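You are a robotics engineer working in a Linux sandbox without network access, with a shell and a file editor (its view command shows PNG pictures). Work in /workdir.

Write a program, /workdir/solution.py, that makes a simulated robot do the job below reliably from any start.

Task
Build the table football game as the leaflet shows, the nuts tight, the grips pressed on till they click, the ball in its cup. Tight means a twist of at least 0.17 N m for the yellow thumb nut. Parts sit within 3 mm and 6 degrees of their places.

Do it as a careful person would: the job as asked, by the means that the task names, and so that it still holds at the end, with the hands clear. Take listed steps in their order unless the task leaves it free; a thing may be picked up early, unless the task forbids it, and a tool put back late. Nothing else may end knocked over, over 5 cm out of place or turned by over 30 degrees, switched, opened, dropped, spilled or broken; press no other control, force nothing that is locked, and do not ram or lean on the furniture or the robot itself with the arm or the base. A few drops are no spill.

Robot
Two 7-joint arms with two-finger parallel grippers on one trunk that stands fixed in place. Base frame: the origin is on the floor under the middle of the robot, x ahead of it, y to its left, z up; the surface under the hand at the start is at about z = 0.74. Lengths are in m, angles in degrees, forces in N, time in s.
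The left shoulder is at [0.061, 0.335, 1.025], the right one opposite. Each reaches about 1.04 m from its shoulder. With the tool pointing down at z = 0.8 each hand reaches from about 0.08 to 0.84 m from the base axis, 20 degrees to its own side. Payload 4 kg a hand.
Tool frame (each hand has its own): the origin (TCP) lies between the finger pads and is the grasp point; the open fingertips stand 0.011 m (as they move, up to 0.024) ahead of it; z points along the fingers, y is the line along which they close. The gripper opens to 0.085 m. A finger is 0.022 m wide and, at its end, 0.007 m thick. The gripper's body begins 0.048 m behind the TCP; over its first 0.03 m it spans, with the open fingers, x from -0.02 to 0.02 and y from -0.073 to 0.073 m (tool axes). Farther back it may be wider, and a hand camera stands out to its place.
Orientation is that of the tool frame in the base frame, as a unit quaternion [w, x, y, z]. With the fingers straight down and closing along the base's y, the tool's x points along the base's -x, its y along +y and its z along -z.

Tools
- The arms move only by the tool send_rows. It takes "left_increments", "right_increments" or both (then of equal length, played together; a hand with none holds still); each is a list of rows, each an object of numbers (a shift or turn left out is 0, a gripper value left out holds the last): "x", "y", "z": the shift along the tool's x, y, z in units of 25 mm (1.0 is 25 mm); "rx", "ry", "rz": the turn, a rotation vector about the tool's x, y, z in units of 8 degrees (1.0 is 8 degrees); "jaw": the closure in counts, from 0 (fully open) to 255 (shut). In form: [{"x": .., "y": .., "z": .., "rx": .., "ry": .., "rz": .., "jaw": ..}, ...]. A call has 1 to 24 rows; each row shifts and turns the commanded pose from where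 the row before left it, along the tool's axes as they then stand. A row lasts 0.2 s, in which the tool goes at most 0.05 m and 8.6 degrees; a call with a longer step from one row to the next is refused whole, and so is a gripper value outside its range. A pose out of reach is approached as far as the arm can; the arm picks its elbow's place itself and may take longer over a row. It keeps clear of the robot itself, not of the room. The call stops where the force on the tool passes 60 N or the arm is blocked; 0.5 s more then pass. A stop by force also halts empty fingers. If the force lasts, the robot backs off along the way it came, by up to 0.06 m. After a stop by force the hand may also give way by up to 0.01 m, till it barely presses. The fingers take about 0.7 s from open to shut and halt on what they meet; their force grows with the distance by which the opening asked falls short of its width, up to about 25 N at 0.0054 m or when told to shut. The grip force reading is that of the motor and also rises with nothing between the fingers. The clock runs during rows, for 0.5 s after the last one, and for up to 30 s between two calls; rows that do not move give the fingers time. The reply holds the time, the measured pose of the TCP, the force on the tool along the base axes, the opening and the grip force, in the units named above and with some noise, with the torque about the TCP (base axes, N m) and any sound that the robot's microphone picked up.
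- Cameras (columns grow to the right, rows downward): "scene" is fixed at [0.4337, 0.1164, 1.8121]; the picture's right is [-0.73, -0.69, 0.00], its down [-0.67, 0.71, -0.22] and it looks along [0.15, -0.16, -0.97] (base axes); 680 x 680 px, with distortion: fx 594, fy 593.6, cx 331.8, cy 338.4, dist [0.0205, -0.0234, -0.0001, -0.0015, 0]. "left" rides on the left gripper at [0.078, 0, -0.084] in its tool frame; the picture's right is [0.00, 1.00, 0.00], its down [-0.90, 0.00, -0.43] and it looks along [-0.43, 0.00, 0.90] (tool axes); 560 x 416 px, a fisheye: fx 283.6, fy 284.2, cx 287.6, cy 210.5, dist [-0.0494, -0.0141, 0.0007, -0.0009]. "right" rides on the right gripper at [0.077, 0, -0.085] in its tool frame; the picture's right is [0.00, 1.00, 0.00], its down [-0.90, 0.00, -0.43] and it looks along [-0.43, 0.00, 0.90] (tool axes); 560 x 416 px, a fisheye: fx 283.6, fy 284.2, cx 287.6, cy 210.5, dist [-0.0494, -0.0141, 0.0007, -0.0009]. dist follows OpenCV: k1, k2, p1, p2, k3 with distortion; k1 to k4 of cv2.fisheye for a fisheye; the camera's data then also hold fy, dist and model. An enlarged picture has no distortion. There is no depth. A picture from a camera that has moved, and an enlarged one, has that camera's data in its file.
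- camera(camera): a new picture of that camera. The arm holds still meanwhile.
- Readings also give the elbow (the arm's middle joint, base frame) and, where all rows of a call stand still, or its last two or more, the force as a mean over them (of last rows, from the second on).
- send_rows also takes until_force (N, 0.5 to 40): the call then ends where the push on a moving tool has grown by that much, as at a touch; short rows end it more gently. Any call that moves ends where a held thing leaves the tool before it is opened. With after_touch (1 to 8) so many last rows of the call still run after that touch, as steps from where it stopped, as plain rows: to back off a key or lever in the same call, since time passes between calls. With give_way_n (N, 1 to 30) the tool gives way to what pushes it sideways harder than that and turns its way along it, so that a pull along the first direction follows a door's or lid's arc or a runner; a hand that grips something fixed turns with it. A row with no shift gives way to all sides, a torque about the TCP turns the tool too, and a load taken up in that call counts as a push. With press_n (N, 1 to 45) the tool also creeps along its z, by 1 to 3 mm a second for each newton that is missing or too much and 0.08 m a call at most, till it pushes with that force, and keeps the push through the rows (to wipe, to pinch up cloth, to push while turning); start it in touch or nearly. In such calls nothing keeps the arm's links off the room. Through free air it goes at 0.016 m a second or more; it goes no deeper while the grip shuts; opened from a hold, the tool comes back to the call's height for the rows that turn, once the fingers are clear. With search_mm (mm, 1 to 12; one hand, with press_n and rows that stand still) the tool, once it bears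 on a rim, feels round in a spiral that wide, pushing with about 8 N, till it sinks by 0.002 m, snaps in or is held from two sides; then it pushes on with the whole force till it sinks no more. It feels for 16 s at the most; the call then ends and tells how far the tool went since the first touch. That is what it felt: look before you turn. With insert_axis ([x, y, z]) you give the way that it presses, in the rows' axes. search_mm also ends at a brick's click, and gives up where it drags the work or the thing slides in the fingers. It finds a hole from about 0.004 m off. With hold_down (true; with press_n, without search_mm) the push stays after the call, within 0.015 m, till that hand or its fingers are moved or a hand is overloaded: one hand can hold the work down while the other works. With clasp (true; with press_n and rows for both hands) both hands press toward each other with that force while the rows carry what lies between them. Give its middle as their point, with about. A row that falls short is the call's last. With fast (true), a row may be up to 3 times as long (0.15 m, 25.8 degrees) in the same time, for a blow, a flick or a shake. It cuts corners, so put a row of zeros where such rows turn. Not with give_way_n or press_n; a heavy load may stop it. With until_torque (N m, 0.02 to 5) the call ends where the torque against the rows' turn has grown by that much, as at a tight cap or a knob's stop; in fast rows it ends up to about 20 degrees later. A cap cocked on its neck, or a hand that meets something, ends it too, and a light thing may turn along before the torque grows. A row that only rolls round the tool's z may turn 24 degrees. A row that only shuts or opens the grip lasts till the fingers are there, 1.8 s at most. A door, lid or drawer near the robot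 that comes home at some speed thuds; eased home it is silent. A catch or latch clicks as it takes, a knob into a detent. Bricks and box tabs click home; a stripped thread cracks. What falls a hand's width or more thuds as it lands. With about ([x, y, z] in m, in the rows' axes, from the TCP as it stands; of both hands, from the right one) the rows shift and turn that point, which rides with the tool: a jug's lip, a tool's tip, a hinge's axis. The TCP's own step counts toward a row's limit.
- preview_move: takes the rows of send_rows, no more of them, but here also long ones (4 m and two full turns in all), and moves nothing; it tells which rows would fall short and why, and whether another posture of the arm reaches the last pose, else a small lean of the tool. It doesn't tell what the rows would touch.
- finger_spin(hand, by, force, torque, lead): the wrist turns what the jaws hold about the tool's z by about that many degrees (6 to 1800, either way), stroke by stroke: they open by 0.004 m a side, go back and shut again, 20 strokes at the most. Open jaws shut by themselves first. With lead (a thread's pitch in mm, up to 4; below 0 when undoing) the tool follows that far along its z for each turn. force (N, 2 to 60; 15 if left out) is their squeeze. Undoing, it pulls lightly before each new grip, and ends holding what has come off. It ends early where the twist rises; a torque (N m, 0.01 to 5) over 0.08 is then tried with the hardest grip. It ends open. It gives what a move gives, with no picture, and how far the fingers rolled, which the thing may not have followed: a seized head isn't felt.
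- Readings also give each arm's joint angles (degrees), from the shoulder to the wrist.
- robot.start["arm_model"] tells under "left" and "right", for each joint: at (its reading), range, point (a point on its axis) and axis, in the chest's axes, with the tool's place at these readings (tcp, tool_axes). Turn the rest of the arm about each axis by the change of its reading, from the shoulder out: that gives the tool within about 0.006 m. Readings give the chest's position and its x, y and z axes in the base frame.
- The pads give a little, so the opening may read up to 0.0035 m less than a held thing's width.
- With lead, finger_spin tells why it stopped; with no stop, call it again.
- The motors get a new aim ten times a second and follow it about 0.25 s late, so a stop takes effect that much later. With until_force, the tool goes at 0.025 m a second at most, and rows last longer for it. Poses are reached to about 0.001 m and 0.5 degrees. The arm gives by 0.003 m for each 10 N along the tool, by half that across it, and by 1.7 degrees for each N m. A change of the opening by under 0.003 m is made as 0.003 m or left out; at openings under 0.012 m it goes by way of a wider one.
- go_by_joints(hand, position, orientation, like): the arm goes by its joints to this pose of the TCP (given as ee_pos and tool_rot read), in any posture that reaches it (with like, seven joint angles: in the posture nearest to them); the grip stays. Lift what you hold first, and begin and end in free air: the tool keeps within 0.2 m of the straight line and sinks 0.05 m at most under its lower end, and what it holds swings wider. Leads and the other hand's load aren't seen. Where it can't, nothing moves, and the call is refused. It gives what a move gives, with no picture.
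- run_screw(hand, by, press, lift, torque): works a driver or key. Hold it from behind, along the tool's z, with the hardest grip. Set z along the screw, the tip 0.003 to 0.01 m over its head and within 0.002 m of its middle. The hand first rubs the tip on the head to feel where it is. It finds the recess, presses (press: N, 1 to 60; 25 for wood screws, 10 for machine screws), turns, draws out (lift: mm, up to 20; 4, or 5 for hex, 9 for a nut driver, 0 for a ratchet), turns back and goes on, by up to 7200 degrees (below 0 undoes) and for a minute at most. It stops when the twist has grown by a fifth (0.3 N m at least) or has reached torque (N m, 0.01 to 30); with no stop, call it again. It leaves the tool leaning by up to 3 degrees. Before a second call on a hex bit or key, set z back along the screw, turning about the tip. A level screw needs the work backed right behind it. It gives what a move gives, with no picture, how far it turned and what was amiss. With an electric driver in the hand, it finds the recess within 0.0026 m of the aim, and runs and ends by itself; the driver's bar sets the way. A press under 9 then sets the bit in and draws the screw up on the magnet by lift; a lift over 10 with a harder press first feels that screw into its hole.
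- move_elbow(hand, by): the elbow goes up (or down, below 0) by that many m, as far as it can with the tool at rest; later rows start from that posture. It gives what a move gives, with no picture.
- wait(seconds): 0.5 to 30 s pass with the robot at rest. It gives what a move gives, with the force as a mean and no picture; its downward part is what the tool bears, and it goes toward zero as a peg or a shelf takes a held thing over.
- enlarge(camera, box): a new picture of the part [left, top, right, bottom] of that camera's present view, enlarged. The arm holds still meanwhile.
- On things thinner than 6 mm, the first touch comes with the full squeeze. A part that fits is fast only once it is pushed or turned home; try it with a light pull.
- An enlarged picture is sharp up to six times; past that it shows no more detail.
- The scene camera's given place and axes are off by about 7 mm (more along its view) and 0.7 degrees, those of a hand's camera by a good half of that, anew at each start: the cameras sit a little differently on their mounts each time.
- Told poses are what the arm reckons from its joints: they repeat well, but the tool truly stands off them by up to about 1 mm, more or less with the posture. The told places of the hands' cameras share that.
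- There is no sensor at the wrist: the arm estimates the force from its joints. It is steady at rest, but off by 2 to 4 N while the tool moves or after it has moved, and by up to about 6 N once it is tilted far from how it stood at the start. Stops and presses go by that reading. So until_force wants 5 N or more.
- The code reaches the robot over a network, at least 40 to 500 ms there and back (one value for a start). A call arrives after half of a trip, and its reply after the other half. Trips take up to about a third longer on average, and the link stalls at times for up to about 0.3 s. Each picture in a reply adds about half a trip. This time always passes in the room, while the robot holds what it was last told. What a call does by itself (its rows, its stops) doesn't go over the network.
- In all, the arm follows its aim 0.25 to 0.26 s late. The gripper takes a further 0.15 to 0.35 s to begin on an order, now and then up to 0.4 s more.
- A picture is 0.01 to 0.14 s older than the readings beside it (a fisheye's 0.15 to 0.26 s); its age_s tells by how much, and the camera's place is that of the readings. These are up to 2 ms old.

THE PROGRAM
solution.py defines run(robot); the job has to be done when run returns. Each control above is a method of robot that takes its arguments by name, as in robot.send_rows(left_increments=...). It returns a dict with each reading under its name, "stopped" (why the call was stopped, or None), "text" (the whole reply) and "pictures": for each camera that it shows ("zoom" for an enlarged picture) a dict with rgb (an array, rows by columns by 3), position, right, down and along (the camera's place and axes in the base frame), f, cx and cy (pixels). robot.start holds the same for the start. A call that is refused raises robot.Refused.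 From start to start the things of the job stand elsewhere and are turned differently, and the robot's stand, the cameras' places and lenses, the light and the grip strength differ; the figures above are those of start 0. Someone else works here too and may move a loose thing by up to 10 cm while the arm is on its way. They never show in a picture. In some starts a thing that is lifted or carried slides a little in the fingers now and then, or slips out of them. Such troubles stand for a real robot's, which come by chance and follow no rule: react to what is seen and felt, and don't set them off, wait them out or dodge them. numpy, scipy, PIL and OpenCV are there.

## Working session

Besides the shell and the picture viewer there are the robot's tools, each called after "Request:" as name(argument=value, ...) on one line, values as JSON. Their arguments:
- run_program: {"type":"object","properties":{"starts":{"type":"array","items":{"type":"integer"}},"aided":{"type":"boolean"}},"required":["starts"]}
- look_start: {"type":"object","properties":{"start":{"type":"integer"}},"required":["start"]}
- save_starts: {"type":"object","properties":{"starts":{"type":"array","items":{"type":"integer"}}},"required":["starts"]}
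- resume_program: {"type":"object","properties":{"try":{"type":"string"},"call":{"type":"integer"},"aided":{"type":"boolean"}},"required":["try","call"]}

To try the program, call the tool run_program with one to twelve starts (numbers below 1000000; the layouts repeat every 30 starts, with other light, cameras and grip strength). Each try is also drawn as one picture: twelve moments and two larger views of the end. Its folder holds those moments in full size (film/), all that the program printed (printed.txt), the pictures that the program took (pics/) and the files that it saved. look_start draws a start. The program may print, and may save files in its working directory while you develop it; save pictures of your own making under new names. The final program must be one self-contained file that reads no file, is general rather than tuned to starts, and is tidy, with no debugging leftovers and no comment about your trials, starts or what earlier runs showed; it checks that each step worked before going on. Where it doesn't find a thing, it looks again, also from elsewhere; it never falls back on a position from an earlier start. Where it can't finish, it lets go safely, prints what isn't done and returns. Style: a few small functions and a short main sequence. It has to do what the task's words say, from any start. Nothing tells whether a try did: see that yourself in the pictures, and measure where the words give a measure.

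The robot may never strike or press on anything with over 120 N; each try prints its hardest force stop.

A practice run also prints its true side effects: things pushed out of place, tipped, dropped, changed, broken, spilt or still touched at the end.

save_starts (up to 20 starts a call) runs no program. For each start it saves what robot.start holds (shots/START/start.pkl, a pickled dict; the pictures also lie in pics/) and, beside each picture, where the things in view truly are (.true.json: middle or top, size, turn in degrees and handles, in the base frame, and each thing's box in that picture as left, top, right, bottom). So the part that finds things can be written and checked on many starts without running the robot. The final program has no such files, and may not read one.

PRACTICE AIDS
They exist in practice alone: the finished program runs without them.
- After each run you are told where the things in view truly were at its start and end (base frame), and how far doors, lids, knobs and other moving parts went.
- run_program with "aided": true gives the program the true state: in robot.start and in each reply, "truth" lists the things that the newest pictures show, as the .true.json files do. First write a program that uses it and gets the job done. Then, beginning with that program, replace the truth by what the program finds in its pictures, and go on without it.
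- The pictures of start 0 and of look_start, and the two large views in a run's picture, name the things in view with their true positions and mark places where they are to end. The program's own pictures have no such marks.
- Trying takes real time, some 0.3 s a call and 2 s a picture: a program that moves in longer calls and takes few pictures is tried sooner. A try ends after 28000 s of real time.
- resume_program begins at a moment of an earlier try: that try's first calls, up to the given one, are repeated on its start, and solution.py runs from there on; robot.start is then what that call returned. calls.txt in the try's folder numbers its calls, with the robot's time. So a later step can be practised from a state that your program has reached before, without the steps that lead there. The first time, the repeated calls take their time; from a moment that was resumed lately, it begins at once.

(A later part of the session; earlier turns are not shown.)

```bash
cd /workdir/dev; cat f_steps.py
```

```text
# ---------------------------------------------------------------- making room

def work_place(shop):
    """Where both hands reach all of the cabinet from straight above."""
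    edge = LOW[0] + CELL * shop.top[:, cells([0.5, -0.06])[1]].argmax()
    yaw = heading(shop.cabinet.pose)
    return shift(max(0.51, edge + 0.078), -0.058, TABLE) @ turn(z=yaw + wrap(90 - yaw, 180))


def drag_path(start, end):
    """Poses of the cabinet on its way; it turns only once it has left its neighbours."""
    spin = wrap(heading(end) - heading(start))
    return [shift(*start[:3, 3] * (1 - part) + end[:3, 3] * part) @ turn(z=heading(start) + spin * max(0, part - 0.15) / 0.85)
            for part in np.linspace(0, 1, 14)]


def reserved(shop):
    """The cells that the cabinet, its rods and the fingers round it will need."""
    end = work_place(shop)
    solids = [solid for pose in drag_path(shop.cabinet.pose, end) for solid in placed(shop.cabinet.shape, pose)]
    solids += placed([box("hidden", (-125, 125), (-200, 200), (0, 1)), box("hidden", (-190, 190), (-110, 110), (0, 1))], end)
    return grown((footprint(solids, LOW, SIZE) > 0).astype(np.uint8), 0.016)


def clear_way(shop):
    keep_out = reserved(shop)
    for part in sorted(shop.loose(), key=lambda part: -corners_of(part.shape)[:, 2].max()):
        if corners_of(part.solids())[:, 2].min() < TABLE + 0.005 and (keep_out * footprint(part.solids(), LOW, SIZE)).any():
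            arm, pose = fetch(shop, part, lambda arm: table_stops(shop, part, arm, part.lies[:1]))
            set_down(arm, pose)
            part.pose = pose


def sight_cabinet(shop, view):
    cabinet, bare = shop.cabinet, cabinet_shape()
    before = cabinet.pose
    for search in (0.009, 0.003):
        around = shop.solids(cabinet) + cabinet.solids()[len(bare):]
        cabinet.pose, share, _ = fit([view], bare, cabinet.pose, [5, 5, 0.2, 0.01, 0.01, 2], around, search)
    log("cabinet", share, cabinet.pose, (inv(before) @ cabinet.pose)[:3, 3] * 1000, rotvec(inv(before) @ cabinet.pose)[2])
    if share < 0.3:
        cabinet.lose()
        raise Trouble("the cabinet isn't where it was")


def drag(shop):
    """Pull the cabinet to the work place by the wall that leads the way."""
    cabinet = shop.cabinet
    path = drag_path(cabinet.pose, work_place(shop))
    way = (path[-1] - path[0])[:2, 3] / gap(path[0], path[-1])[0]
    grasps = pinches([(x, y, 52) for x in (-65, 65) for y in (-86, 86)], 12, 14, leans=(0,))
    grasps += pinches([(x, y, 52) for x in (-146, 146) for y in (-52, 52)], 12, 14, 90, leans=(0,))
    options = []
    for arm in shop.arms.values():
        room = Room(arm, shop.heights(cabinet))
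        for grasp in grasps:
            levers = [(pose @ grasp.tool - pose)[:2, 3] for pose in path]
            astray = np.mean([np.linalg.norm(lever / np.linalg.norm(lever) - way) for lever in levers])
            options.append((sum(room.cost(pose @ grasp.tool, 30) for pose in path[::6]) / 3 + 3 * astray, arm, grasp))
    cost, arm, grasp = min(options, key=lambda option: option[0])
    log("drag", cost, arm.side, grasp.tool, path[0], path[-1])
    if cost == np.inf:
        raise Trouble("the cabinet is out of reach")
    shop.use(arm.side).jaws(28)
    travel(arm, cabinet.pose @ grasp.tool @ shift(z=-0.09))
    sight_cabinet(shop, look(arm))
    cabinet.lose()
    arm.check(arm.move(cabinet.last @ grasp.tool, until_force=8), "no way down to the cabinet's wall")
    arm.jaws(0)
    if not 0.008 < arm.opening < 0.016:
        raise Trouble("the fingers missed the cabinet's wall")
    arm.move(*[pose @ grasp.tool for pose in path], step=0.008, until_force=30)
    cabinet.last = arm.pose @ inv(grasp.tool)
    arm.jaws(28)
    arm.move(arm.aim @ shift(z=-0.06))
    recover(shop, cabinet)


def make_room(shop):
    """Bring the cabinet to the work place, unless it is there, and fit the cameras to it anew."""
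    drags = 0
    for near, square in ((0.02, 8), (0.01, 4), (0.012, 5)):
        distance, angle = gap(shop.cabinet.pose, work_place(shop))
        if distance < near and angle < square:
            break
        clear_way(shop)
        drag(shop)
        drags += 1
    for side in shop.arms if drags else ():
        calibrate(shop, shop.use(side), [], shop.cabinet.pose[:3, 3] + 0.17 * UP)


# ---------------------------------------------------------------- mounting

def free_seats(shop, part):
    taken = [other.seat for other in shop.parts if other.seat is not None and other.kind == part.kind]
    return [seat for seat in part.seats if not any(np.allclose(seat, other) for other in taken)]


def seating(shop, part, arm):
    """The stop at the part's free seats; a rod that lies on its side may go in askew, to be righted there."""
    bare = footprint(placed(cabinet_shape(), shop.cabinet.pose) + shop.rack.solids(), LOW, SIZE)
    room = Room(arm, bare, care=0.15, back=max(0.06, part.entry + 0.025))
    steepest = {"nut": 1, "rod": 35}.get(part.kind, 22)
    slants = [(0, np.eye(4))] + [(10, turn(x=roll)) for roll in (-60, 60) if part.kind == "rod"]
    poses = [(effort, shop.cabinet.pose @ seat @ slanted) for seat in free_seats(shop, part) for effort, slanted in slants]

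    def rate(tool, grasp):
        inward = (shop.cabinet.pose - tool)[:2, 3]
        cost = room.cost(tool, grasp.width + 4, steepest) + 0.3 * (1 - tool[:2, 0] @ inward / (np.linalg.norm(inward) + 0.03))
        if part.kind == "grip" and cost < np.inf:
            outward = -np.sign(inward @ shop.cabinet.pose[:2, 1]) * shop.cabinet.pose[:3, 1]
            cost += room.cost(shift(*0.045 * outward) @ tool, grasp.width + 4)
        return cost + (grasp.width == 42)
    return [Stop(part, poses, rate)]


def bring(shop, part):
    """See where the cabinet stands and take the part; gives the arm and the pose in the cabinet that it is bound for."""
    arm = shop.use(part.side)
    travel(arm, overhead(arm, downward([*shop.cabinet.pose[:2, 3], TABLE + 0.19], 20 * shop.variation())))
    sight_cabinet(shop, look(arm))
    arm, pose = fetch(shop, part, lambda arm: seating(shop, part, arm))
    return arm, inv(shop.cabinet.pose) @ pose


def aim_at(shop, arm, place, height):
    """From over a place in the cabinet, look at the load and at the cabinet."""
    travel(arm, shift(z=height) @ shop.cabinet.pose @ place @ inv(arm.held))
    view = look(arm)
    view.blind += masked(placed(arm.load.shape, arm.pose @ arm.held))
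    inspect_hold(arm)
    sight_cabinet(shop, view)


def sink(arm, tool, slack):
    """Go down till the load bears; where it does too soon, press harder and then feel for the way in."""
    for force in (6, 10, None):
        if force:
            arm.move(shift(z=tool[2, 3] - 0.004 - arm.aim[2, 3]) @ arm.aim, step=0.002, until_force=force)
        else:
            arm.send([{}] * 4, press_n=10, search_mm=3, insert_axis=(-arm.pose[2, :3]).tolist())
            arm.aim = arm.pose
        show(arm, f"down {force}")
        log("short by", 1000 * (arm.pose[:3, 3] - tool[:3, 3]))
        if arm.pose[2, 3] - tool[2, 3] < slack:
            return True
    return False


def lower(shop, arm, place, proud=0.0):
    """Set the load down into a place, or so far proud of it."""
    part = arm.load
    for _ in range(2):
        aim_at(shop, arm, place, part.entry + 0.025)
        tool = shop.cabinet.pose @ place @ inv(arm.held)
        above = shift(z=part.entry + 0.004) @ tool
        arm.check(arm.move(above, until_force=7), f"no way down with the {part.name}")
        arm.trim(above)
        if sink(arm, shift(z=proud) @ tool, 0.007 if part.kind == "ball" else 0.0025):
            if part.kind in ("rod", "rail", "bar") and gap(np.eye(4), sight_load(arm, shop.solids(), (0, -6, 6))[1])[1] > 3:
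                raise Trouble(f"the {part.name} sits askew")
            return
        arm.move(shift(z=part.entry + 0.01) @ arm.aim)
    raise Trouble(f"the {part.name} doesn't go in")


def take_seat(shop, part, pose):
    """Count the part as mounted if this pose is at one of its seats."""
    for seat in free_seats(shop, part):
        misses = [gap(shop.cabinet.pose @ seat @ twist, pose) for twist in part.twists]
        if any(distance < 0.003 and (angle < 5 or part.kind == "ball") for distance, angle in misses):
            part.seat, part.pose = seat, None
            shop.cabinet.shape = shop.cabinet.shape + placed(part.shape, seat)
            return True
    return False


def leave(shop, arm, place):
    """Let go of the load and see that it sits in its seat."""
    part = arm.load
    release(arm, 1000 * arm.opening + (4 if part.kind == "ball" else 9))
    view = look(arm)
    view.blind += masked(placed(part.shape, part.last))
    sight_cabinet(shop, view)
    pose, around = shop.cabinet.pose @ place, shop.solids()
    view = look(arm, placed(part.shape, pose))
    pose = fit([view], part.shape, pose, [3, 3, 0.5, 5 if part.kind == "rod" else 1, 1, 2], around, 0.004)[0]
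    solids = placed(part.shape, pose)
    quality = likeness([view], solids, around) if part.kind == "ball" else view.agreement(solids, around)
    log("seated", part.name, quality, (inv(shop.cabinet.pose @ place) @ pose)[:3, 3] * 1000, rotvec(inv(shop.cabinet.pose @ place) @ pose))
    if quality < 0.3 or not take_seat(shop, part, pose):
        raise Trouble(f"the {part.name} isn't seen to sit right")


def fasten(shop, arm, place):
    """Let go of a load that has been felt or heard to be fast in its place."""
    part = arm.load
    take_seat(shop, part, shop.cabinet.pose @ place)
    release(arm, 1000 * arm.opening + 9)


def mount(shop, part):
    if not take_seat(shop, part, part.pose):
        arm, place = bring(shop, part)
        lower(shop, arm, place)
        leave(shop, arm, place)


def spin(arm, by, **options):
    """Turn the load till it is tight or off, or has gone round by about so much; gives how far it went."""
    rolled = 0
    while abs(rolled) < abs(by):
        arm.take(arm.robot.finger_spin(hand=arm.side, by=np.sign(by) * 1800, lead=np.sign(by) * PITCH, **options))
        arm.aim, rolled = arm.pose, rolled + max(abs(arm.reply["fingers rolled"]), 30)
        show(arm, "spin")
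        if arm.reply["stopped"]:
            break
    return rolled


PITCH, SNUG = 1.0, 0.3


def screw_nut(shop, part):
    arm, place = bring(shop, part)
    lower(shop, arm, place, 0.006)
    rolled = spin(arm, 3000, torque=SNUG)
    tight = "torque asked" in (arm.reply["stopped"] or "")
    log("rolled", rolled, tight)
    if tight and rolled > 1800:
        return fasten(shop, arm, place)
    spin(arm, -rolled - 720)
    arm.jaws(0)
    raise Trouble("the thumb nut doesn't run down its stud")


def back_rod(shop, arm, rod):
    """Set the hand's shut fingers behind the rod's plain end; gives the poses on its way back."""
    room, home = Room(arm, shop.heights(shop.cabinet)), shop.cabinet.pose @ rod.seat
    stops = [grasp.tool for grasp in pinches([(-123, 0, 0)], 0, 10, rolls=(-35, -25, 25, 35), leans=(0,))]
    stop = min((stop for stop in stops if (home @ stop)[1, 2] * arm.sign < 0), key=lambda stop: room.cost(home @ mm(x=-20) @ stop, 0))
    behind = home @ mm(x=-20) @ stop
    log("back", room.cost(behind, 0), behind)
    arm.jaws(0)
    travel(arm, shift(z=0.05) @ behind)
    arm.check(arm.move(behind, home @ stop, until_force=8), f"no way to the end of the {rod.name}")
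    arm.trim(home @ stop)
    show(arm, "rod backed")
    return behind, shift(z=0.05) @ behind


def squeeze(arm, other, axis):
    """Push both hands toward each other, a little at a time, until the grip clicks."""
    aims = arm.aim, other.aim
    for hand, way in [(arm, -0.003), (other, 0.003)] * 8:
        if clicked(arm, other):
            break
        hand.push(way * axis)
        log("squeeze", hand.side, hand.pose, hand.force)
        if hand.reply["stopped"] or abs(hand.force @ axis) > 32:
            break
    for part in (0.3, 0.5, 1):
        for hand, aim in zip((arm, other), aims):
            hand.push(part * (aim[:3, 3] - hand.aim[:3, 3]))


def clicked(*arms):
    return any(sound in arm.sounds for arm in arms for sound in ("snap", "click"))


def press_grip(shop, part):
    arm, place = bring(shop, part)
    other = next(hand for hand in shop.arms.values() if hand is not arm)
    rod = min((rod for rod in shop.parts if rod.kind == "rod"), key=lambda rod: abs(rod.seat[0, 3] - place[0, 3]))
    for miss in (0, 0.0015, -0.0015):
        aim_at(shop, arm, place @ mm(x=45), 0.04)
        clear, near, home = (shift(z=miss * (out > 0)) @ shop.cabinet.pose @ place @ mm(x=out) @ inv(arm.held) for out in (45, 27, 0))
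        arm.check(arm.move(clear, near, until_force=8), f"no way to the tip of the {rod.name}")
        arm.trim(near)
        away, axis = back_rod(shop, other, rod), (shop.cabinet.pose @ place)[:3, 0]
        arm.sounds = other.sounds = ""
        arm.move(shift(*-0.026 * axis) @ arm.aim, step=0.002, until_force=7)
        show(arm, "slid on")
        log("out by", (inv(shop.cabinet.pose @ place) @ arm.pose @ arm.held)[:3, 3] * 1000)
        if gap(arm.pose, home)[0] < 0.008:
            squeeze(arm, other, axis)
        if clicked(arm, other):
            arm.trim(home)
            fasten(shop, arm, place)
            return other.move(*away)
        arm.move(near, clear, step=0.004, until_force=15)
        other.move(*away)
        park(other)
        arm.move(shift(z=0.07) @ arm.aim)
    raise Trouble(f"the {part.name} doesn't click")


# ---------------------------------------------------------------- the job

def let_go(shop):
    """Leave both hands empty and clear; a load goes back to where it was taken from."""
    for arm in shop.arms.values():
        if arm.load is None:
            arm.jaws(1000 * arm.opening + 10)
        if arm.aim[2, 3] < CLEAR + 0.03 and not arm.move(shift(z=0.06) @ arm.aim, until_force=12) and arm.load:
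            release(arm, 1000 * arm.opening + 9)
    for arm in shop.arms.values():
        if arm.load is not None:
            set_down(shop.use(arm.side), arm.source)


def prepare(shop, part):
    """Find what is lost, have the cabinet at the work place, and count the part out of the rack if it is in it."""
    if shop.top is None:
        survey(shop)
        save(shop, "survey")
    for thing in [shop.cabinet, shop.rack] + shop.loose():
        if thing.pose is None:
            recover(shop, thing)
    make_room(shop)
    if part.berth is not None:
        part.pose, part.berth = shop.rack.pose @ part.berth, None
        shop.stock()


def persist(shop, part):
    """Mount a part; after a mishap, let go, look for what is lost and begin again."""
    job = {"nut": screw_nut, "grip": press_grip}.get(part.kind, mount)
    for attempt in range(8):
        try:
            if attempt:
                let_go(shop)
            if part.seat is None:
                prepare(shop, part)
                job(shop, part)
            return True
        except (Trouble, shop.robot.Refused) as trouble:
            print(f"{part.name}: {trouble}")
            log("TROUBLE", trouble)
            strict(trouble)
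            shop.retries += 1
    return False
```

```bash
cd /workdir/dev; cat dbg.py x4.py w.py build.sh st.py
```

```text
import pickle, time, os
_LOG = open('log.txt', 'w')
_T = {'robot': None, 'n': 0, 't': 0}
def _fmt(v):
    if isinstance(v, np.ndarray) and v.shape == (4, 4):
        s = np.linalg.norm(slant(v))
        return '[%.1f %.1f %.1f y%.1f%s]' % (*(v[:3, 3] * 1000), heading(v), ' s%.1f' % s if s > 0.05 else '')
    if isinstance(v, (float, np.floating)): return '%.4g' % v
    if isinstance(v, np.ndarray): return str(np.round(v, 2))
    if isinstance(v, tuple): return '(' + ','.join(map(_fmt, v)) + ')'
    return str(v)
def log(*a):
    print('#%d t%.0f' % (_T['n'], _T['t']), *map(_fmt, a), file=_LOG, flush=True)
def show(a, tag='', cond=True):
    if not cond: return
    r = a.reply
    extra = [l[:400] for l in r['text'].split('\n') if not l.startswith(('left_', 'right_', 'time_s', 'chest', 'left joints', 'right joints', 'stopped'))]
    log(tag, a.side[0], a.pose, 'off', ((a.pose[:3, 3] - a.aim[:3, 3]) * 1000).round(1), 'F', a.force, 'T', r[a.side + '_torque'], 'o', a.opening, r[a.side + '_grasp_force'], 'J', a.joints.round().astype(int), r['stopped'] and r['stopped'][:200], *extra)
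class Spy:
    def __init__(self, robot, first=0):
        self.r = robot; self.start = robot.start; self.Refused = robot.Refused; _T['n'] = first
        if not first: _T['start'] = dict(robot.start, pictures={k: dict(v, rgb=None) for k, v in robot.start['pictures'].items()})
    def __getattr__(self, name):
        f = getattr(self.r, name)
        def call(**k):
            _T['n'] += 1
            r = f(**k)
            _T['t'] = r.get('time_s', _T['t'])
            if name == 'finger_spin' and not _T.get('keys'): _T['keys'] = 1; log('KEYS', [k for k in r if not k.startswith(('left', 'right'))])
            if 'truth' in r: _T['truth'] = r['truth']
            t = r.get('text', '')
            if r.get('stopped') and 'as was asked' not in r['stopped'] and 'torque asked' not in r['stopped'] and 'it sank' not in r['stopped']: log('STOPPED', r['stopped'][:250])
            for l in t.split('\n'):
                if l.lower().startswith(('sound', 'heard', 'microphone')): log('SOUND', l[:150])
            return r
        return call
_look = look
def look(arm, at=None, margin=25):
    v = _look(arm, at, margin)
    os.makedirs('v', exist_ok=True)
    q = View.__new__(View); q.__dict__ = dict(v.__dict__); q.rgb = (np.clip(v.rgb / 1.6, 0, 1) * 255).astype('u1')
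    pickle.dump(dict(q.__dict__, tool=arm.pose, side=arm.side), open('v/%d.pkl' % _T['n'], 'wb'))
    return v
def save(shop, name):
    ps = [shop.cabinet, shop.rack] + shop.parts
    d = dict(start=_T['start'], n=_T['n'], top=shop.top, backdrop=shop.backdrop.astype('f2'), retries=shop.retries,
             parts=[(p.pose, p.seat, p.last, p.berth) for p in ps],
             arms={s: {k: v for k, v in a.__dict__.items() if k not in ('robot', 'reply', 'load', 'lens')} for s, a in shop.arms.items()})
    pickle.dump(d, open('state_%s.pkl' % name, 'wb')); log('STATE', name)
def restore(robot, path):
    d = pickle.load(open('/workdir/runs/' + path, 'rb'))
    spy = Spy(robot, d['n']); spy.start = _T['start'] = d['start']
    shop = Shop(spy)
    shop.top, shop.backdrop, shop.retries = d['top'], d['backdrop'].astype('f4'), d['retries']
    for p, q in zip([shop.cabinet, shop.rack] + shop.parts, d['parts']):
        p.pose, p.seat, p.last, p.berth = q
        if p.seat is not None: shop.cabinet.shape = shop.cabinet.shape + placed(p.shape, p.seat)
    shop.stock()
    for s, a in shop.arms.items(): a.__dict__.update(d['arms'][s])
    return shop
_fit = fit
def fit(views, solids, guess, freedom, around=(), search=0.006, mount_freedom=None):
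    out = _fit(views, solids, guess, freedom, around, search, mount_freedom)
    if len(views) == 1 or _T.get('all'):
        v = views[-1]; im = np.clip(v.rgb * 190, 0, 255).astype('u1')[:, :, ::-1].copy()
        P, n, c = v.outline(placed(solids, out[0]), around)
        if len(P):
            m, f = v.edges(P, n, c, 3)
            for u, mm_, ff in zip(v.project(P), m, f):
                cv2.circle(im, tuple(np.round(u * 8).astype(int)), 5, (255, 255, 0) if ff and abs(mm_) < 1.5 else (255, 0, 255), -1, shift=3)
        os.makedirs('f', exist_ok=True); k = 0
        while os.path.exists('f/%d_%d.jpg' % (_T['n'], k)): k += 1
        cv2.imwrite('f/%d_%d.jpg' % (_T['n'], k), im, [1, 92])
    return out
np.set_printoptions(suppress=True, precision=2, linewidth=200)
def strict(t):
    _T['troubles'] = _T.get('troubles', 0) + 1
    if _T['troubles'] > MAXT: raise SystemExit(0)
MAXT = 6
def true_hold(arm):
    tr = _T.get('truth')
    if not tr: return ''
    tr = tr['things'] if isinstance(tr, dict) else tr
    p = arm.pose @ arm.held
    pts = np.vstack([c for _, c in placed(arm.load.shape, p)]); mid = (pts.min(0) + pts.max(0)) / 2
    c = [t for t in tr if arm.load.kind in t['name'] and 'centre' in t]
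    if not c: return 'no truth'
    t = min(c, key=lambda t: np.linalg.norm(np.array(t['centre']) - mid))
    return 'TRUE %s %s' % (_fmt(1000 * (np.array(t['centre']) - mid) @ arm.pose[:3, :3]), {k: v for k, v in t.items() if k not in ('name', 'centre', 'box', 'size', 'handles', 'foot_top_z')})
MAXT=5
def run(robot):
    shop=Shop(Spy(robot))
    for i,p in enumerate(shop.parts):
        if not persist(shop,p): return
        save(shop,str(i))
    for a in shop.arms.values(): park(a)
    log('DONE')
# w.py RUN cols size N... : montage of saved views (N) or fit overlays (N_k)
import sys,pickle,cv2,numpy as np
run=sys.argv[1];cols=int(sys.argv[2]);S=int(sys.argv[3]);ims=[]
for n in sys.argv[4:]:
    r=run
    if '/' in n: r,n=n.split('/')
    im=cv2.imread(f'/workdir/runs/{r}/f/{n}.jpg') if '_' in n else np.clip((pickle.load(open(f'/workdir/runs/{r}/v/{n}.pkl','rb'))['rgb'][:,:,::-1]/255*1.3)**0.8*255,0,255).astype('u1')
    im=cv2.resize(im,(S,S),interpolation=cv2.INTER_AREA);cv2.putText(im,n,(4,16),0,0.5,(255,0,255),1);ims.append(im)
while len(ims)%cols: ims.append(ims[0]*0)
cv2.imwrite('/workdir/dev/v.png',np.vstack([np.hstack(ims[i:i+cols]) for i in range(0,len(ims),cols)]))
#!/bin/bash
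cd /workdir/dev && cat a_base.py b_vision.py c_models.py d_find.py e_shop.py f_steps.py "$@" > ../solution.py && python3 -m py_compile ../solution.py
import sys,glob,re,collections,numpy as np
D=collections.defaultdict(list)
kinds='goal rod rail nut grip bar ball cabinet rack'.split()
for pat in sys.argv[1].split(','):
  for f in sorted(glob.glob('/workdir/runs/%s_*/log.txt'%pat)):
    last=None
    for l in open(f):
        w=l.split()
        if len(w)<4 or w[0][0]!='#': continue
        k=next((k for k in w[2:7] if k in kinds),None)
        if w[2]=='way' : last=k
        nums=[float(x) for x in re.findall(r'(?<![\w#.])-?\d+\.?\d*(?:e-?\d+)?',' '.join(w[3:]).split('TRUE')[0])]
        if w[2] in('locate','inspect'): D[w[2],k,'q'].append(nums[0])
        if w[2]=='hold': [D['hold',k,n].append(v) for n,v in zip(('before','after','like','dx','dy','dz','rx','ry'),nums) if n not in('rx','dy')]
        if w[2]=='seated': [D['seated',k,n].append(v) for n,v in zip(('share','nominal','fit','like','dx','dy','dz'),nums) if n in ('fit','like','dx','dz')]
        if w[2]=='short': D['short',last,'z'].append(nums[2])
        if w[2]=='cabinet': D['cabinet','','share'].append(nums[0]);D['cabinet','','move'].append(np.hypot(*nums[-3:-1]))
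        if w[2]=='out': D['out','','x'].append(nums[0])
for k in sorted(D,key=str):
    if len(sys.argv)>2 and k[0] not in sys.argv[2:]: continue
    v=np.array(D[k]);print(*k,len(v),' '.join('%.2f'%x for x in np.percentile(v,[0,5,25,50,75,95,100])))
```

```bash
cd /workdir/runs; grep -n "STATE 11" 021_start66/log.txt; awk '/STATE 11/{f=1} f' 021_start66/log.txt | cut -c1-230 | head -50
```

```text
259:#595 t1942 STATE 11
#595 t1942 STATE 11
#597 t1945 cabinet 0.8277 [547.8 -57.5 739.5 y-90.4] [ 0.38  1.07 -0.11] -0.1572
#597 t1945 route red grip right 0.0946 18.5 [759.7 -315.3 767.4 y1.4] [405.6 -89.1 816.2 y-0.4] True
#600 t1950 inspect red grip 0.768 0.5905 [763.2 -315.1 749.2 y-179.0] (0.0004902,0.3714)
#605 t1959 grasp red grip 0.0184 18.5
#607 t1961 hold red grip 0.8058 0.9305 [ 0.27 -0.41 -0.6 ] [ 0.   -0.3  -0.01] TRUE [ 0.86 -1.71 -0.82] {'yaw': -89.0, 'tilt': 90}
#611 t1968 hold red grip 0.9973 0.9997 [ 0.19 -0.08 -0.59] [-0.    0.53  0.02] TRUE [-0.12 -0.8  -0.03] {'yaw': -90.0, 'tilt': 90}
#611 t1968 cabinet 0.8044 [548.3 -57.3 739.5 y-90.2] [-0.17  0.51 -0.05] 0.1387
#614 t1974 back 0.8345 [691.2 -84.5 810.7 y-0.2 s25.0]
#619 t1987 rod backed l [671.2 -83.8 810.4 y0.1 s25.2] off [-1.   0.1 -2. ] F [ 2.9 -2.   0.5] T [0.32, 0.32, -0.35] o 0 19.9 J [ 16  67 -26  46   0  58 -25] None
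#620 t1991 slid on r [405.4 -89.1 815.4 y-0.2 s0.5] off [ 0.1 -0.5  0.7] F [-1.  -0.5  0.3] T [0.19, 0.18, 0.14] o 0.0184 25.1 J [ 36  33   1 110  -1  36 -34] None
#620 t1991 out by [ 0.61 -0.59  0.2 ]
#621 t1992 squeeze right [406.7 -89.9 815.2 y-0.2 s0.3] [-3.7  0.   1. ]
#622 t1993 squeeze left [671.6 -83.5 811.4 y0.2 s25.3] [ 8.4 -3.   0.7]
#623 t1994 squeeze right [406.7 -89.9 814.8 y-0.1 s0.3] [-6.6 -0.4  0.7]
#624 t1996 squeeze left [671.8 -83.2 813.2 y0.5 s25.5] [13.2 -4.8  0.3]
#625 t1997 squeeze right [406.8 -89.7 814.2 y-0.0 s0.4] [-11.2  -1.1   2.8]
#626 t1998 squeeze left [672.4 -83.1 813.8 y0.6 s25.6] [17.3 -5.3 -0.8]
#627 t1999 SOUND heard: snap
#627 t1999 squeeze right [408.1 -89.7 814.2 y0.1 s0.7] [-13.9  -1.1   3.7]
#638 t2015 STATE 12
#641 t2022 cabinet 0.8445 [547.7 -57.6 739.4 y-90.3] [ 0.29 -0.62 -0.03] -0.1245
#641 t2022 route red grip right 0.1601 18.5 [684.3 -296.7 767.4 y13.0] [406.3 40.7 816.1 y-0.3] True
#644 t2027 inspect red grip 0.7777 0.5965 [688.3 -295.9 749.2 y-166.7] (0.0001336,0.2732)
#649 t2037 grasp red grip 0.0184 18.5
#651 t2039 hold red grip 0.8522 0.9999 [ 0.37 -0.42 -0.53] [ 0.   -0.3  -0.06] TRUE [ 0.38 -0.71 -0.69] {'yaw': -77.0, 'tilt': 90}
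#655 t2046 hold red grip 0.9973 0.9999 [ 0.29  0.03 -0.67] [-0.01  0.25 -0.01] TRUE [ 0.22 -0.56  0.28] {'yaw': -90.0, 'tilt': 90}
#655 t2046 cabinet 0.8325 [548.5 -57.3 739.5 y-90.2] [-0.38  0.83  0.07] 0.1349
#658 t2052 back 0.8341 [691.9 45.7 810.7 y-0.2 s25.0]
#663 t2064 rod backed l [671.8 45.2 810.7 y-0.1 s25.0] off [-1.2 -0.8 -0.6] F [ 4.  -0.3  0.7] T [0.05, 0.45, -0.44] o 0 19.7 J [  3  61 -26  60  -2  54 -14] None
#664 t2066 slid on r [388.0 40.6 815.2 y-0.0 s0.4] off [0. 0. 0.] F [ 0.6 -1.5  1.4] T [0.21, 0.21, -0.05] o 0.0184 24.7 J [ 50  40   2  95  -2  45 -46] stopped in row 8 (right hand): the force on the tool changed by as much as wa
#664 t2066 out by [18.58  0.29 -0.3 ]
#671 t2079 hold red grip 0.9974 1 [ 0.3   0.04 -0.68] [-0.    0.27 -0.01] TRUE [-0.51 -1.26 -0.48] {'yaw': -91.0, 'tilt': 90}
#671 t2079 cabinet 0.8598 [548.7 -57.6 739.5 y-90.3] [ 0.36  0.17 -0.  ] -0.07355
#674 t2085 back 0.8341 [692.2 45.1 810.7 y-0.3 s25.0]
#679 t2097 rod backed l [672.0 44.5 811.4 y-0.2 s24.8] off [ 2.4 -0.6  1.2] F [2.5 0.9 1.9] T [0.09, 0.23, -0.36] o 0 19.7 J [  4  61 -25  61  -3  54 -13] None
#680 t2099 slid on r [388.0 40.0 816.4 y-0.2 s0.1] off [0. 0. 0.] F [ 1.1 -1.   0.9] T [0.22, 0.59, 0.12] o 0.0184 25.3 J [ 50  40   2  95  -2  45 -47] stopped in row 8 (right hand): the force on the tool changed by as much as was
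#680 t2099 out by [18.94 -0.24 -1.49]
#688 t2114 hold red grip 0.9966 0.9999 [ 0.29  0.05 -0.69] [-0.    0.29  0.  ] TRUE [-0.07 -1.02 -0.26] {'yaw': -90.0, 'tilt': 90}
#688 t2114 cabinet 0.7992 [548.6 -57.1 739.6 y-90.3] [-0.47 -0.07  0.1 ] 0.03452
#691 t2120 back 0.8341 [692.1 45.7 810.8 y-0.3 s25.0]
#696 t2132 rod backed l [672.5 45.7 811.0 y-0.2 s25.2] off [0.  0.2 0.6] F [ 4.1 -1.3  2.6] T [0.14, 0.42, -0.23] o 0 20.2 J [  4  61 -25  60  -3  55 -13] None
#697 t2135 slid on r [389.0 40.8 813.6 y-0.3 s0.5] off [0. 0. 0.] F [ 1.4 -1.1  0.4] T [0.21, 0.41, 0.07] o 0.0184 24.9 J [ 49  40   2  95  -2  45 -47] stopped in row 9 (right hand): the force on the tool changed by as much as was
#697 t2135 out by [17.85  0.28  1.42]
#701 t2146 TROUBLE the red grip doesn't click
#706 t2160 set down r [682.7 -298.9 766.5 y12.9 s0.8] off [0. 0. 0.] F [ 1.5 -0.8  1.7] T [0.19, 0.35, 0.18] o 0.0184 24.7 J [ 4 58  2 65 -2 56 11] stopped in row 3 (right hand): the force on the tool changed by as much as was ask
#717 t2182 flat (0.7964,[687.2 -298.9 749.2 y-167.1]) (0.7584,[687.7 -298.8 749.2 y12.9]) (0.09436,[702.5 -296.4 765.0 y-165.4 s90.0]) tilted (0.7982,[687.2 -298.9 749.7 y-167.1 s0.6]) (0.7537,[687.8 -298.8 749.6 y13.1 s5.6])
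#717 t2182 locate red grip 0.7964 [687.2 -298.9 749.2 y-167.1]
#719 t2189 cabinet 0.814 [547.7 -57.5 739.5 y-90.3] [ 0.32 -0.94 -0.14] -0.002974
#719 t2189 route red grip right 0.1598 18.5 [683.3 -299.8 767.4 y12.9] [406.1 40.7 816.1 y-0.3] True
```

```bash
cd /workdir/dev; sed -n '/^def back_rod/,/^def let_go/p' old/f_steps.py; sed -n '/^def sight_cabinet/,/^def drag/p' old/f_steps.py;  sed -n '/^def bring/,/^def sink/p' old/f_steps.py
```

```text
def back_rod(shop, rod):
    """Set the left hand's shut fingers behind the rod's plain end; gives the poses on its way back."""
    arm = shop.arms["left"]
    room, home = Room(shop, arm, rod), shop.cabinet.pose @ rod.seat
    stops = [Grasp(rod, ((-123, 0, 0), 0, 0, 10), yaw, 0, roll).tool for yaw in (0, 180) for roll in (-25, 25)]
    stop = min((stop for stop in stops if (home @ stop)[1, 2] < 0), key=lambda stop: room.cost(home @ mm(x=-20) @ stop, 0))
    behind = home @ mm(x=-20) @ stop
    arm.jaws(0)
    travel(arm, shift(z=0.05) @ behind)
    check(arm, arm.move(behind, home @ stop, until_force=8), f"no way to the end of the {rod.name}")
    arm.trim(home @ stop)
    show(arm, "rod backed")
    return behind, shift(z=0.05) @ behind


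def squeeze(arm, left, axis):
    """Push both hands toward each other, a little at a time, until the grip clicks."""
    aims, clicked = (arm.aim, left.aim), False
    for hand, way in [(arm, -0.003), (left, 0.003)] * 8:
        hand.push(way * axis)
        log("squeeze", hand.side, hand.pose, hand.force)
        clicked = hand.heard("snap", "click")
        if clicked or hand.reply["stopped"] or abs(hand.force @ axis) > 32:
            break
    for part in (0.3, 0.5, 1):
        for hand, aim in zip((arm, left), aims):
            hand.push(part * (aim[:3, 3] - hand.aim[:3, 3]))
    return clicked


def press_grip(shop, part):
    arm, place = bring(shop, part)
    rod = min((rod for rod in shop.parts if rod.kind == "rod"), key=lambda rod: abs(rod.seat[0, 3] - place[0, 3]))
    for _ in range(3):
        aim_at(shop, arm, place @ mm(x=45), 0.04)
        clear, near, home = (shop.cabinet.pose @ place @ mm(x=out) @ inv(arm.held) for out in (45, 27, 0))
        check(arm, arm.move(clear, near, until_force=8), f"no way to the tip of the {rod.name}")
        arm.trim(near)
        away, axis = back_rod(shop, rod), (shop.cabinet.pose @ place)[:3, 0]
        look(arm, framing(arm, placed(part.shape, arm.pose @ arm.held), 50))
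        arm.move(shift(*-0.026 * axis) @ arm.aim, step=0.002, until_force=7)
        show(arm, "slid on")
        log("out by", (inv(shop.cabinet.pose @ place) @ arm.pose @ arm.held)[:3, 3] * 1000)
        clicked = gap(arm.pose, home)[0] < 0.008 and squeeze(arm, shop.arms["left"], axis)
        if clicked:
            arm.trim(home)
        else:
            arm.move(near, clear, step=0.01)
        shop.arms["left"].move(*away)
        if clicked:
            return leave(shop, arm, place)
        park(shop.arms["left"])
        arm.move(shift(z=0.07) @ arm.aim)
    raise Trouble(f"the {part.name} doesn't click")


# ---------------------------------------------------------------- the job

def let_go(shop):
def sight_cabinet(shop, views, search=0.003):
    pose, share, _ = fit(views, shop.cabinet.shape, shop.cabinet.pose, [5, 5, 0.3, 0.02, 0.02, 2], shop.solids(shop.cabinet), search)
    log("cabinet", share, pose, (inv(shop.cabinet.pose) @ pose)[:3, 3] * 1000)
    shop.cabinet.pose = pose if share > 0.3 else None
    if shop.cabinet.pose is None:
        raise Trouble("the cabinet isn't where it was")


def drag(shop):
def bring(shop, part):
    """Take the part; gives the arm and the pose in the cabinet that it is bound for."""
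    arm = shop.use(part.side)
    if ways(shop, part, arm, part.pose)[0] == np.inf:
        relocate(shop, part, reserved(shop), lambda spot: ways(shop, part, arm, spot)[0] < np.inf)
    cost, grasp, place = ways(shop, part, arm, part.pose)
    log("way", part.name, cost, grasp and grasp.tool, place)
    if grasp is None:
        raise Trouble(f"the {part.name} can't be brought to its seat")
    pick(shop, arm, part, grasp)
    return arm, place


def aim_at(shop, arm, place, height):
    """Look at the cabinet from above and from over a place in it, then at the load."""
    hover = shift(z=height) @ shop.cabinet.pose @ place @ inv(arm.held)
    middle = downward([*shop.cabinet.pose[:2, 3], TRAVEL], heading(hover)) @ shift(x=-0.06)
    views = []
    for pose in [middle] * (arm.posture(middle, 10, 4) is not None) + [hover]:
        travel(arm, pose, TRAVEL if not views else TABLE)
        views.append(look(arm))
        views[-1].blind += [("hidden", corners) for _, corners in placed(arm.load.shape, arm.pose @ arm.held)]
    sight_cabinet(shop, views)
    inspect_hold(arm)


def lower(shop, arm, place, entry, proud=0.0):
    """Set the load down into a place, or so far proud of it; feels for the way in where it bears too soon."""
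    for _ in range(2):
        aim_at(shop, arm, place, entry + 0.025)
        tool = shop.cabinet.pose @ place @ inv(arm.held)
        above = shift(z=entry + 0.004) @ tool
        check(arm, arm.move(above, until_force=6), f"no way down with the {arm.load.name}")
        arm.trim(above)
        arm.move(shift(z=proud - entry - 0.008) @ arm.aim, step=0.002, until_force=6)
        show(arm, "down")
        log("short by", 1000 * (arm.pose[:3, 3] - tool[:3, 3]))
        if arm.pose[2, 3] - tool[2, 3] > proud + 0.0025:
            arm.send([{}] * 4, press_n=10, search_mm=3)
            arm.aim = arm.pose
            show(arm, "search")
            log("short by", 1000 * (arm.pose[:3, 3] - tool[:3, 3]))
        if arm.pose[2, 3] - tool[2, 3] < proud + 0.0025:
            return
        arm.move(shift(z=entry + 0.01) @ arm.aim)
    raise Trouble(f"the {arm.load.name} doesn't go in")


def leave(shop, arm, place):
    """Let go of the load and see that it sits in its place."""
    part = arm.load
    release(arm, 1000 * arm.opening + (4 if part.kind == "ball" else 9))
    part.pose = shop.cabinet.pose @ place
    view, around = look(arm, framing(arm, part.solids())), shop.solids(part)
    pose, share, _ = fit([view], part.shape, part.pose, [3, 3, 1, 1, 1, 2], around, 0.004)
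    log("seated", part.name, share, view.agreement(part.solids(), around), view.agreement(placed(part.shape, pose), around), likeness([view], part.solids(), around), (inv(part.pose) @ pose)[:3, 3] * 1000, rotvec(inv(part.pose) @ pose))
    part.seat = free_seats(shop, part)[0]


def mount(shop, part):
    arm, place = bring(shop, part)
    lower(shop, arm, place, ENTRY[part.kind] / 1000)
    leave(shop, arm, place)


def screw_nut(shop, part):
    arm, place = bring(shop, part)
    lower(shop, arm, place, 0.012, 0.006)
    rolled = 0
    for _ in range(5):
        arm.take(shop.robot.finger_spin(hand=arm.side, by=1800, lead=1.0, torque=SNUG))
        arm.aim, rolled = arm.pose, rolled + arm.reply.get("fingers rolled", 0)
        show(arm, "spin")
        if arm.reply["stopped"]:
            break
    log("rolled", rolled)
    leave(shop, arm, place)


def back_rod(shop, rod):
    """Set the left hand's shut fingers behind the rod's plain end; gives the poses on its way back."""
    arm = shop.arms["left"]
    room, home = Room(shop, arm, rod), shop.cabinet.pose @ rod.seat
    stops = [Grasp(rod, ((-123, 0, 0), 0, 0, 10), yaw, 0, roll).tool for yaw in (0, 180) for roll in (-25, 25)]
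    stop = min((stop for stop in stops if (home @ stop)[1, 2] < 0), key=lambda stop: room.cost(home @ mm(x=-20) @ stop, 0))
    behind = home @ mm(x=-20) @ stop
    arm.jaws(0)
    travel(arm, shift(z=0.05) @ behind)
    check(arm, arm.move(behind, home @ stop, until_force=8), f"no way to the end of the {rod.name}")
    arm.trim(home @ stop)
    show(arm, "rod backed")
    return behind, shift(z=0.05) @ behind


def squeeze(arm, left, axis):
    """Push both hands toward each other, a little at a time, until the grip clicks."""
    aims, clicked = (arm.aim, left.aim), False
    for hand, way in [(arm, -0.003), (left, 0.003)] * 8:
        hand.push(way * axis)
        log("squeeze", hand.side, hand.pose, hand.force)
        clicked = hand.heard("snap", "click")
        if clicked or hand.reply["stopped"] or abs(hand.force @ axis) > 32:
            break
    for part in (0.3, 0.5, 1):
        for hand, aim in zip((arm, left), aims):
            hand.push(part * (aim[:3, 3] - hand.aim[:3, 3]))
    return clicked


def press_grip(shop, part):
    arm, place = bring(shop, part)
    rod = min((rod for rod in shop.parts if rod.kind == "rod"), key=lambda rod: abs(rod.seat[0, 3] - place[0, 3]))
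    for _ in range(3):
        aim_at(shop, arm, place @ mm(x=45), 0.04)
        clear, near, home = (shop.cabinet.pose @ place @ mm(x=out) @ inv(arm.held) for out in (45, 27, 0))
        check(arm, arm.move(clear, near, until_force=8), f"no way to the tip of the {rod.name}")
        arm.trim(near)
        away, axis = back_rod(shop, rod), (shop.cabinet.pose @ place)[:3, 0]
        look(arm, framing(arm, placed(part.shape, arm.pose @ arm.held), 50))
        arm.move(shift(*-0.026 * axis) @ arm.aim, step=0.002, until_force=7)
        show(arm, "slid on")
        log("out by", (inv(shop.cabinet.pose @ place) @ arm.pose @ arm.held)[:3, 3] * 1000)
        clicked = gap(arm.pose, home)[0] < 0.008 and squeeze(arm, shop.arms["left"], axis)
        if clicked:
            arm.trim(home)
        else:
            arm.move(near, clear, step=0.01)
        shop.arms["left"].move(*away)
        if clicked:
            return leave(shop, arm, place)
        park(shop.arms["left"])
        arm.move(shift(z=0.07) @ arm.aim)
    raise Trouble(f"the {part.name} doesn't click")


# ---------------------------------------------------------------- the job

def let_go(shop):
    """Leave both hands empty and clear."""
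    for arm in shop.arms.values():
        if arm.load is None:
            arm.jaws(1000 * arm.opening + 10)
        arm.move(shift(z=max(0, TRAVEL - arm.aim[2, 3])) @ arm.aim)
    for arm in shop.arms.values():
        part = arm.load
        if part is not None:
            arm.jaws(0)
        if part is not None and arm.opening > 0.002:
            room = Room(shop, shop.use(arm.side))
            places = spots(shop, part, arm.pose @ arm.held, arm, reserved(shop))
            set_down(shop, arm, min(places, key=lambda spot: room.cost(spot @ inv(arm.held), 1000 * arm.opening + 14)))
        arm.load = None


def persist(shop, job, *parts):
    """Do a job; after a mishap, look for what is lost and begin it again."""
    for _ in range(6):
        try:
            if any(part.pose is None for part in [shop.cabinet, *(parts or shop.parts)]):
                search(shop)
            if any(part.pose is None for part in [shop.cabinet, *parts]):
                raise Trouble("it isn't found")
            return job(shop, *parts)
        except Trouble as trouble:
            log("TROUBLE", trouble)
            strict(trouble)
            let_go(shop)
    raise Trouble("it went wrong again and again")
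```

```bash
cd /workdir/runs; ls 021_start66/v | sort -n | tr '\n' ' ' | cut -c1-900; cd /workdir/dev; python3 w.py 021_start66 3 560 610 611 654 655 670 671
```

```text
7.pkl 9.pkl 11.pkl 13.pkl 15.pkl 19.pkl 21.pkl 23.pkl 29.pkl 31.pkl 33.pkl 35.pkl 37.pkl 41.pkl 43.pkl 45.pkl 51.pkl 53.pkl 60.pkl 67.pkl 74.pkl 84.pkl 91.pkl 99.pkl 106.pkl 113.pkl 120.pkl 128.pkl 139.pkl 143.pkl 145.pkl 148.pkl 152.pkl 154.pkl 156.pkl 161.pkl 165.pkl 167.pkl 169.pkl 173.pkl 176.pkl 183.pkl 186.pkl 187.pkl 195.pkl 196.pkl 198.pkl 201.pkl 208.pkl 216.pkl 218.pkl 220.pkl 224.pkl 228.pkl 235.pkl 244.pkl 248.pkl 250.pkl 254.pkl 257.pkl 264.pkl 273.pkl 280.pkl 282.pkl 283.pkl 292.pkl 293.pkl 296.pkl 299.pkl 306.pkl 308.pkl 309.pkl 314.pkl 317.pkl 318.pkl 320.pkl 323.pkl 330.pkl 332.pkl 333.pkl 338.pkl 341.pkl 342.pkl 344.pkl 347.pkl 354.pkl 357.pkl 358.pkl 363.pkl 366.pkl 367.pkl 369.pkl 372.pkl 379.pkl 382.pkl 383.pkl 388.pkl 391.pkl 392.pkl 394.pkl 397.pkl 399.pkl 406.pkl 408.pkl 409.pkl 416.pkl 419.pkl 420.pkl 422.pkl 425.pkl 432.pkl 435.pkl 436.pkl 441.pkl 444.pkl 445.pk
```

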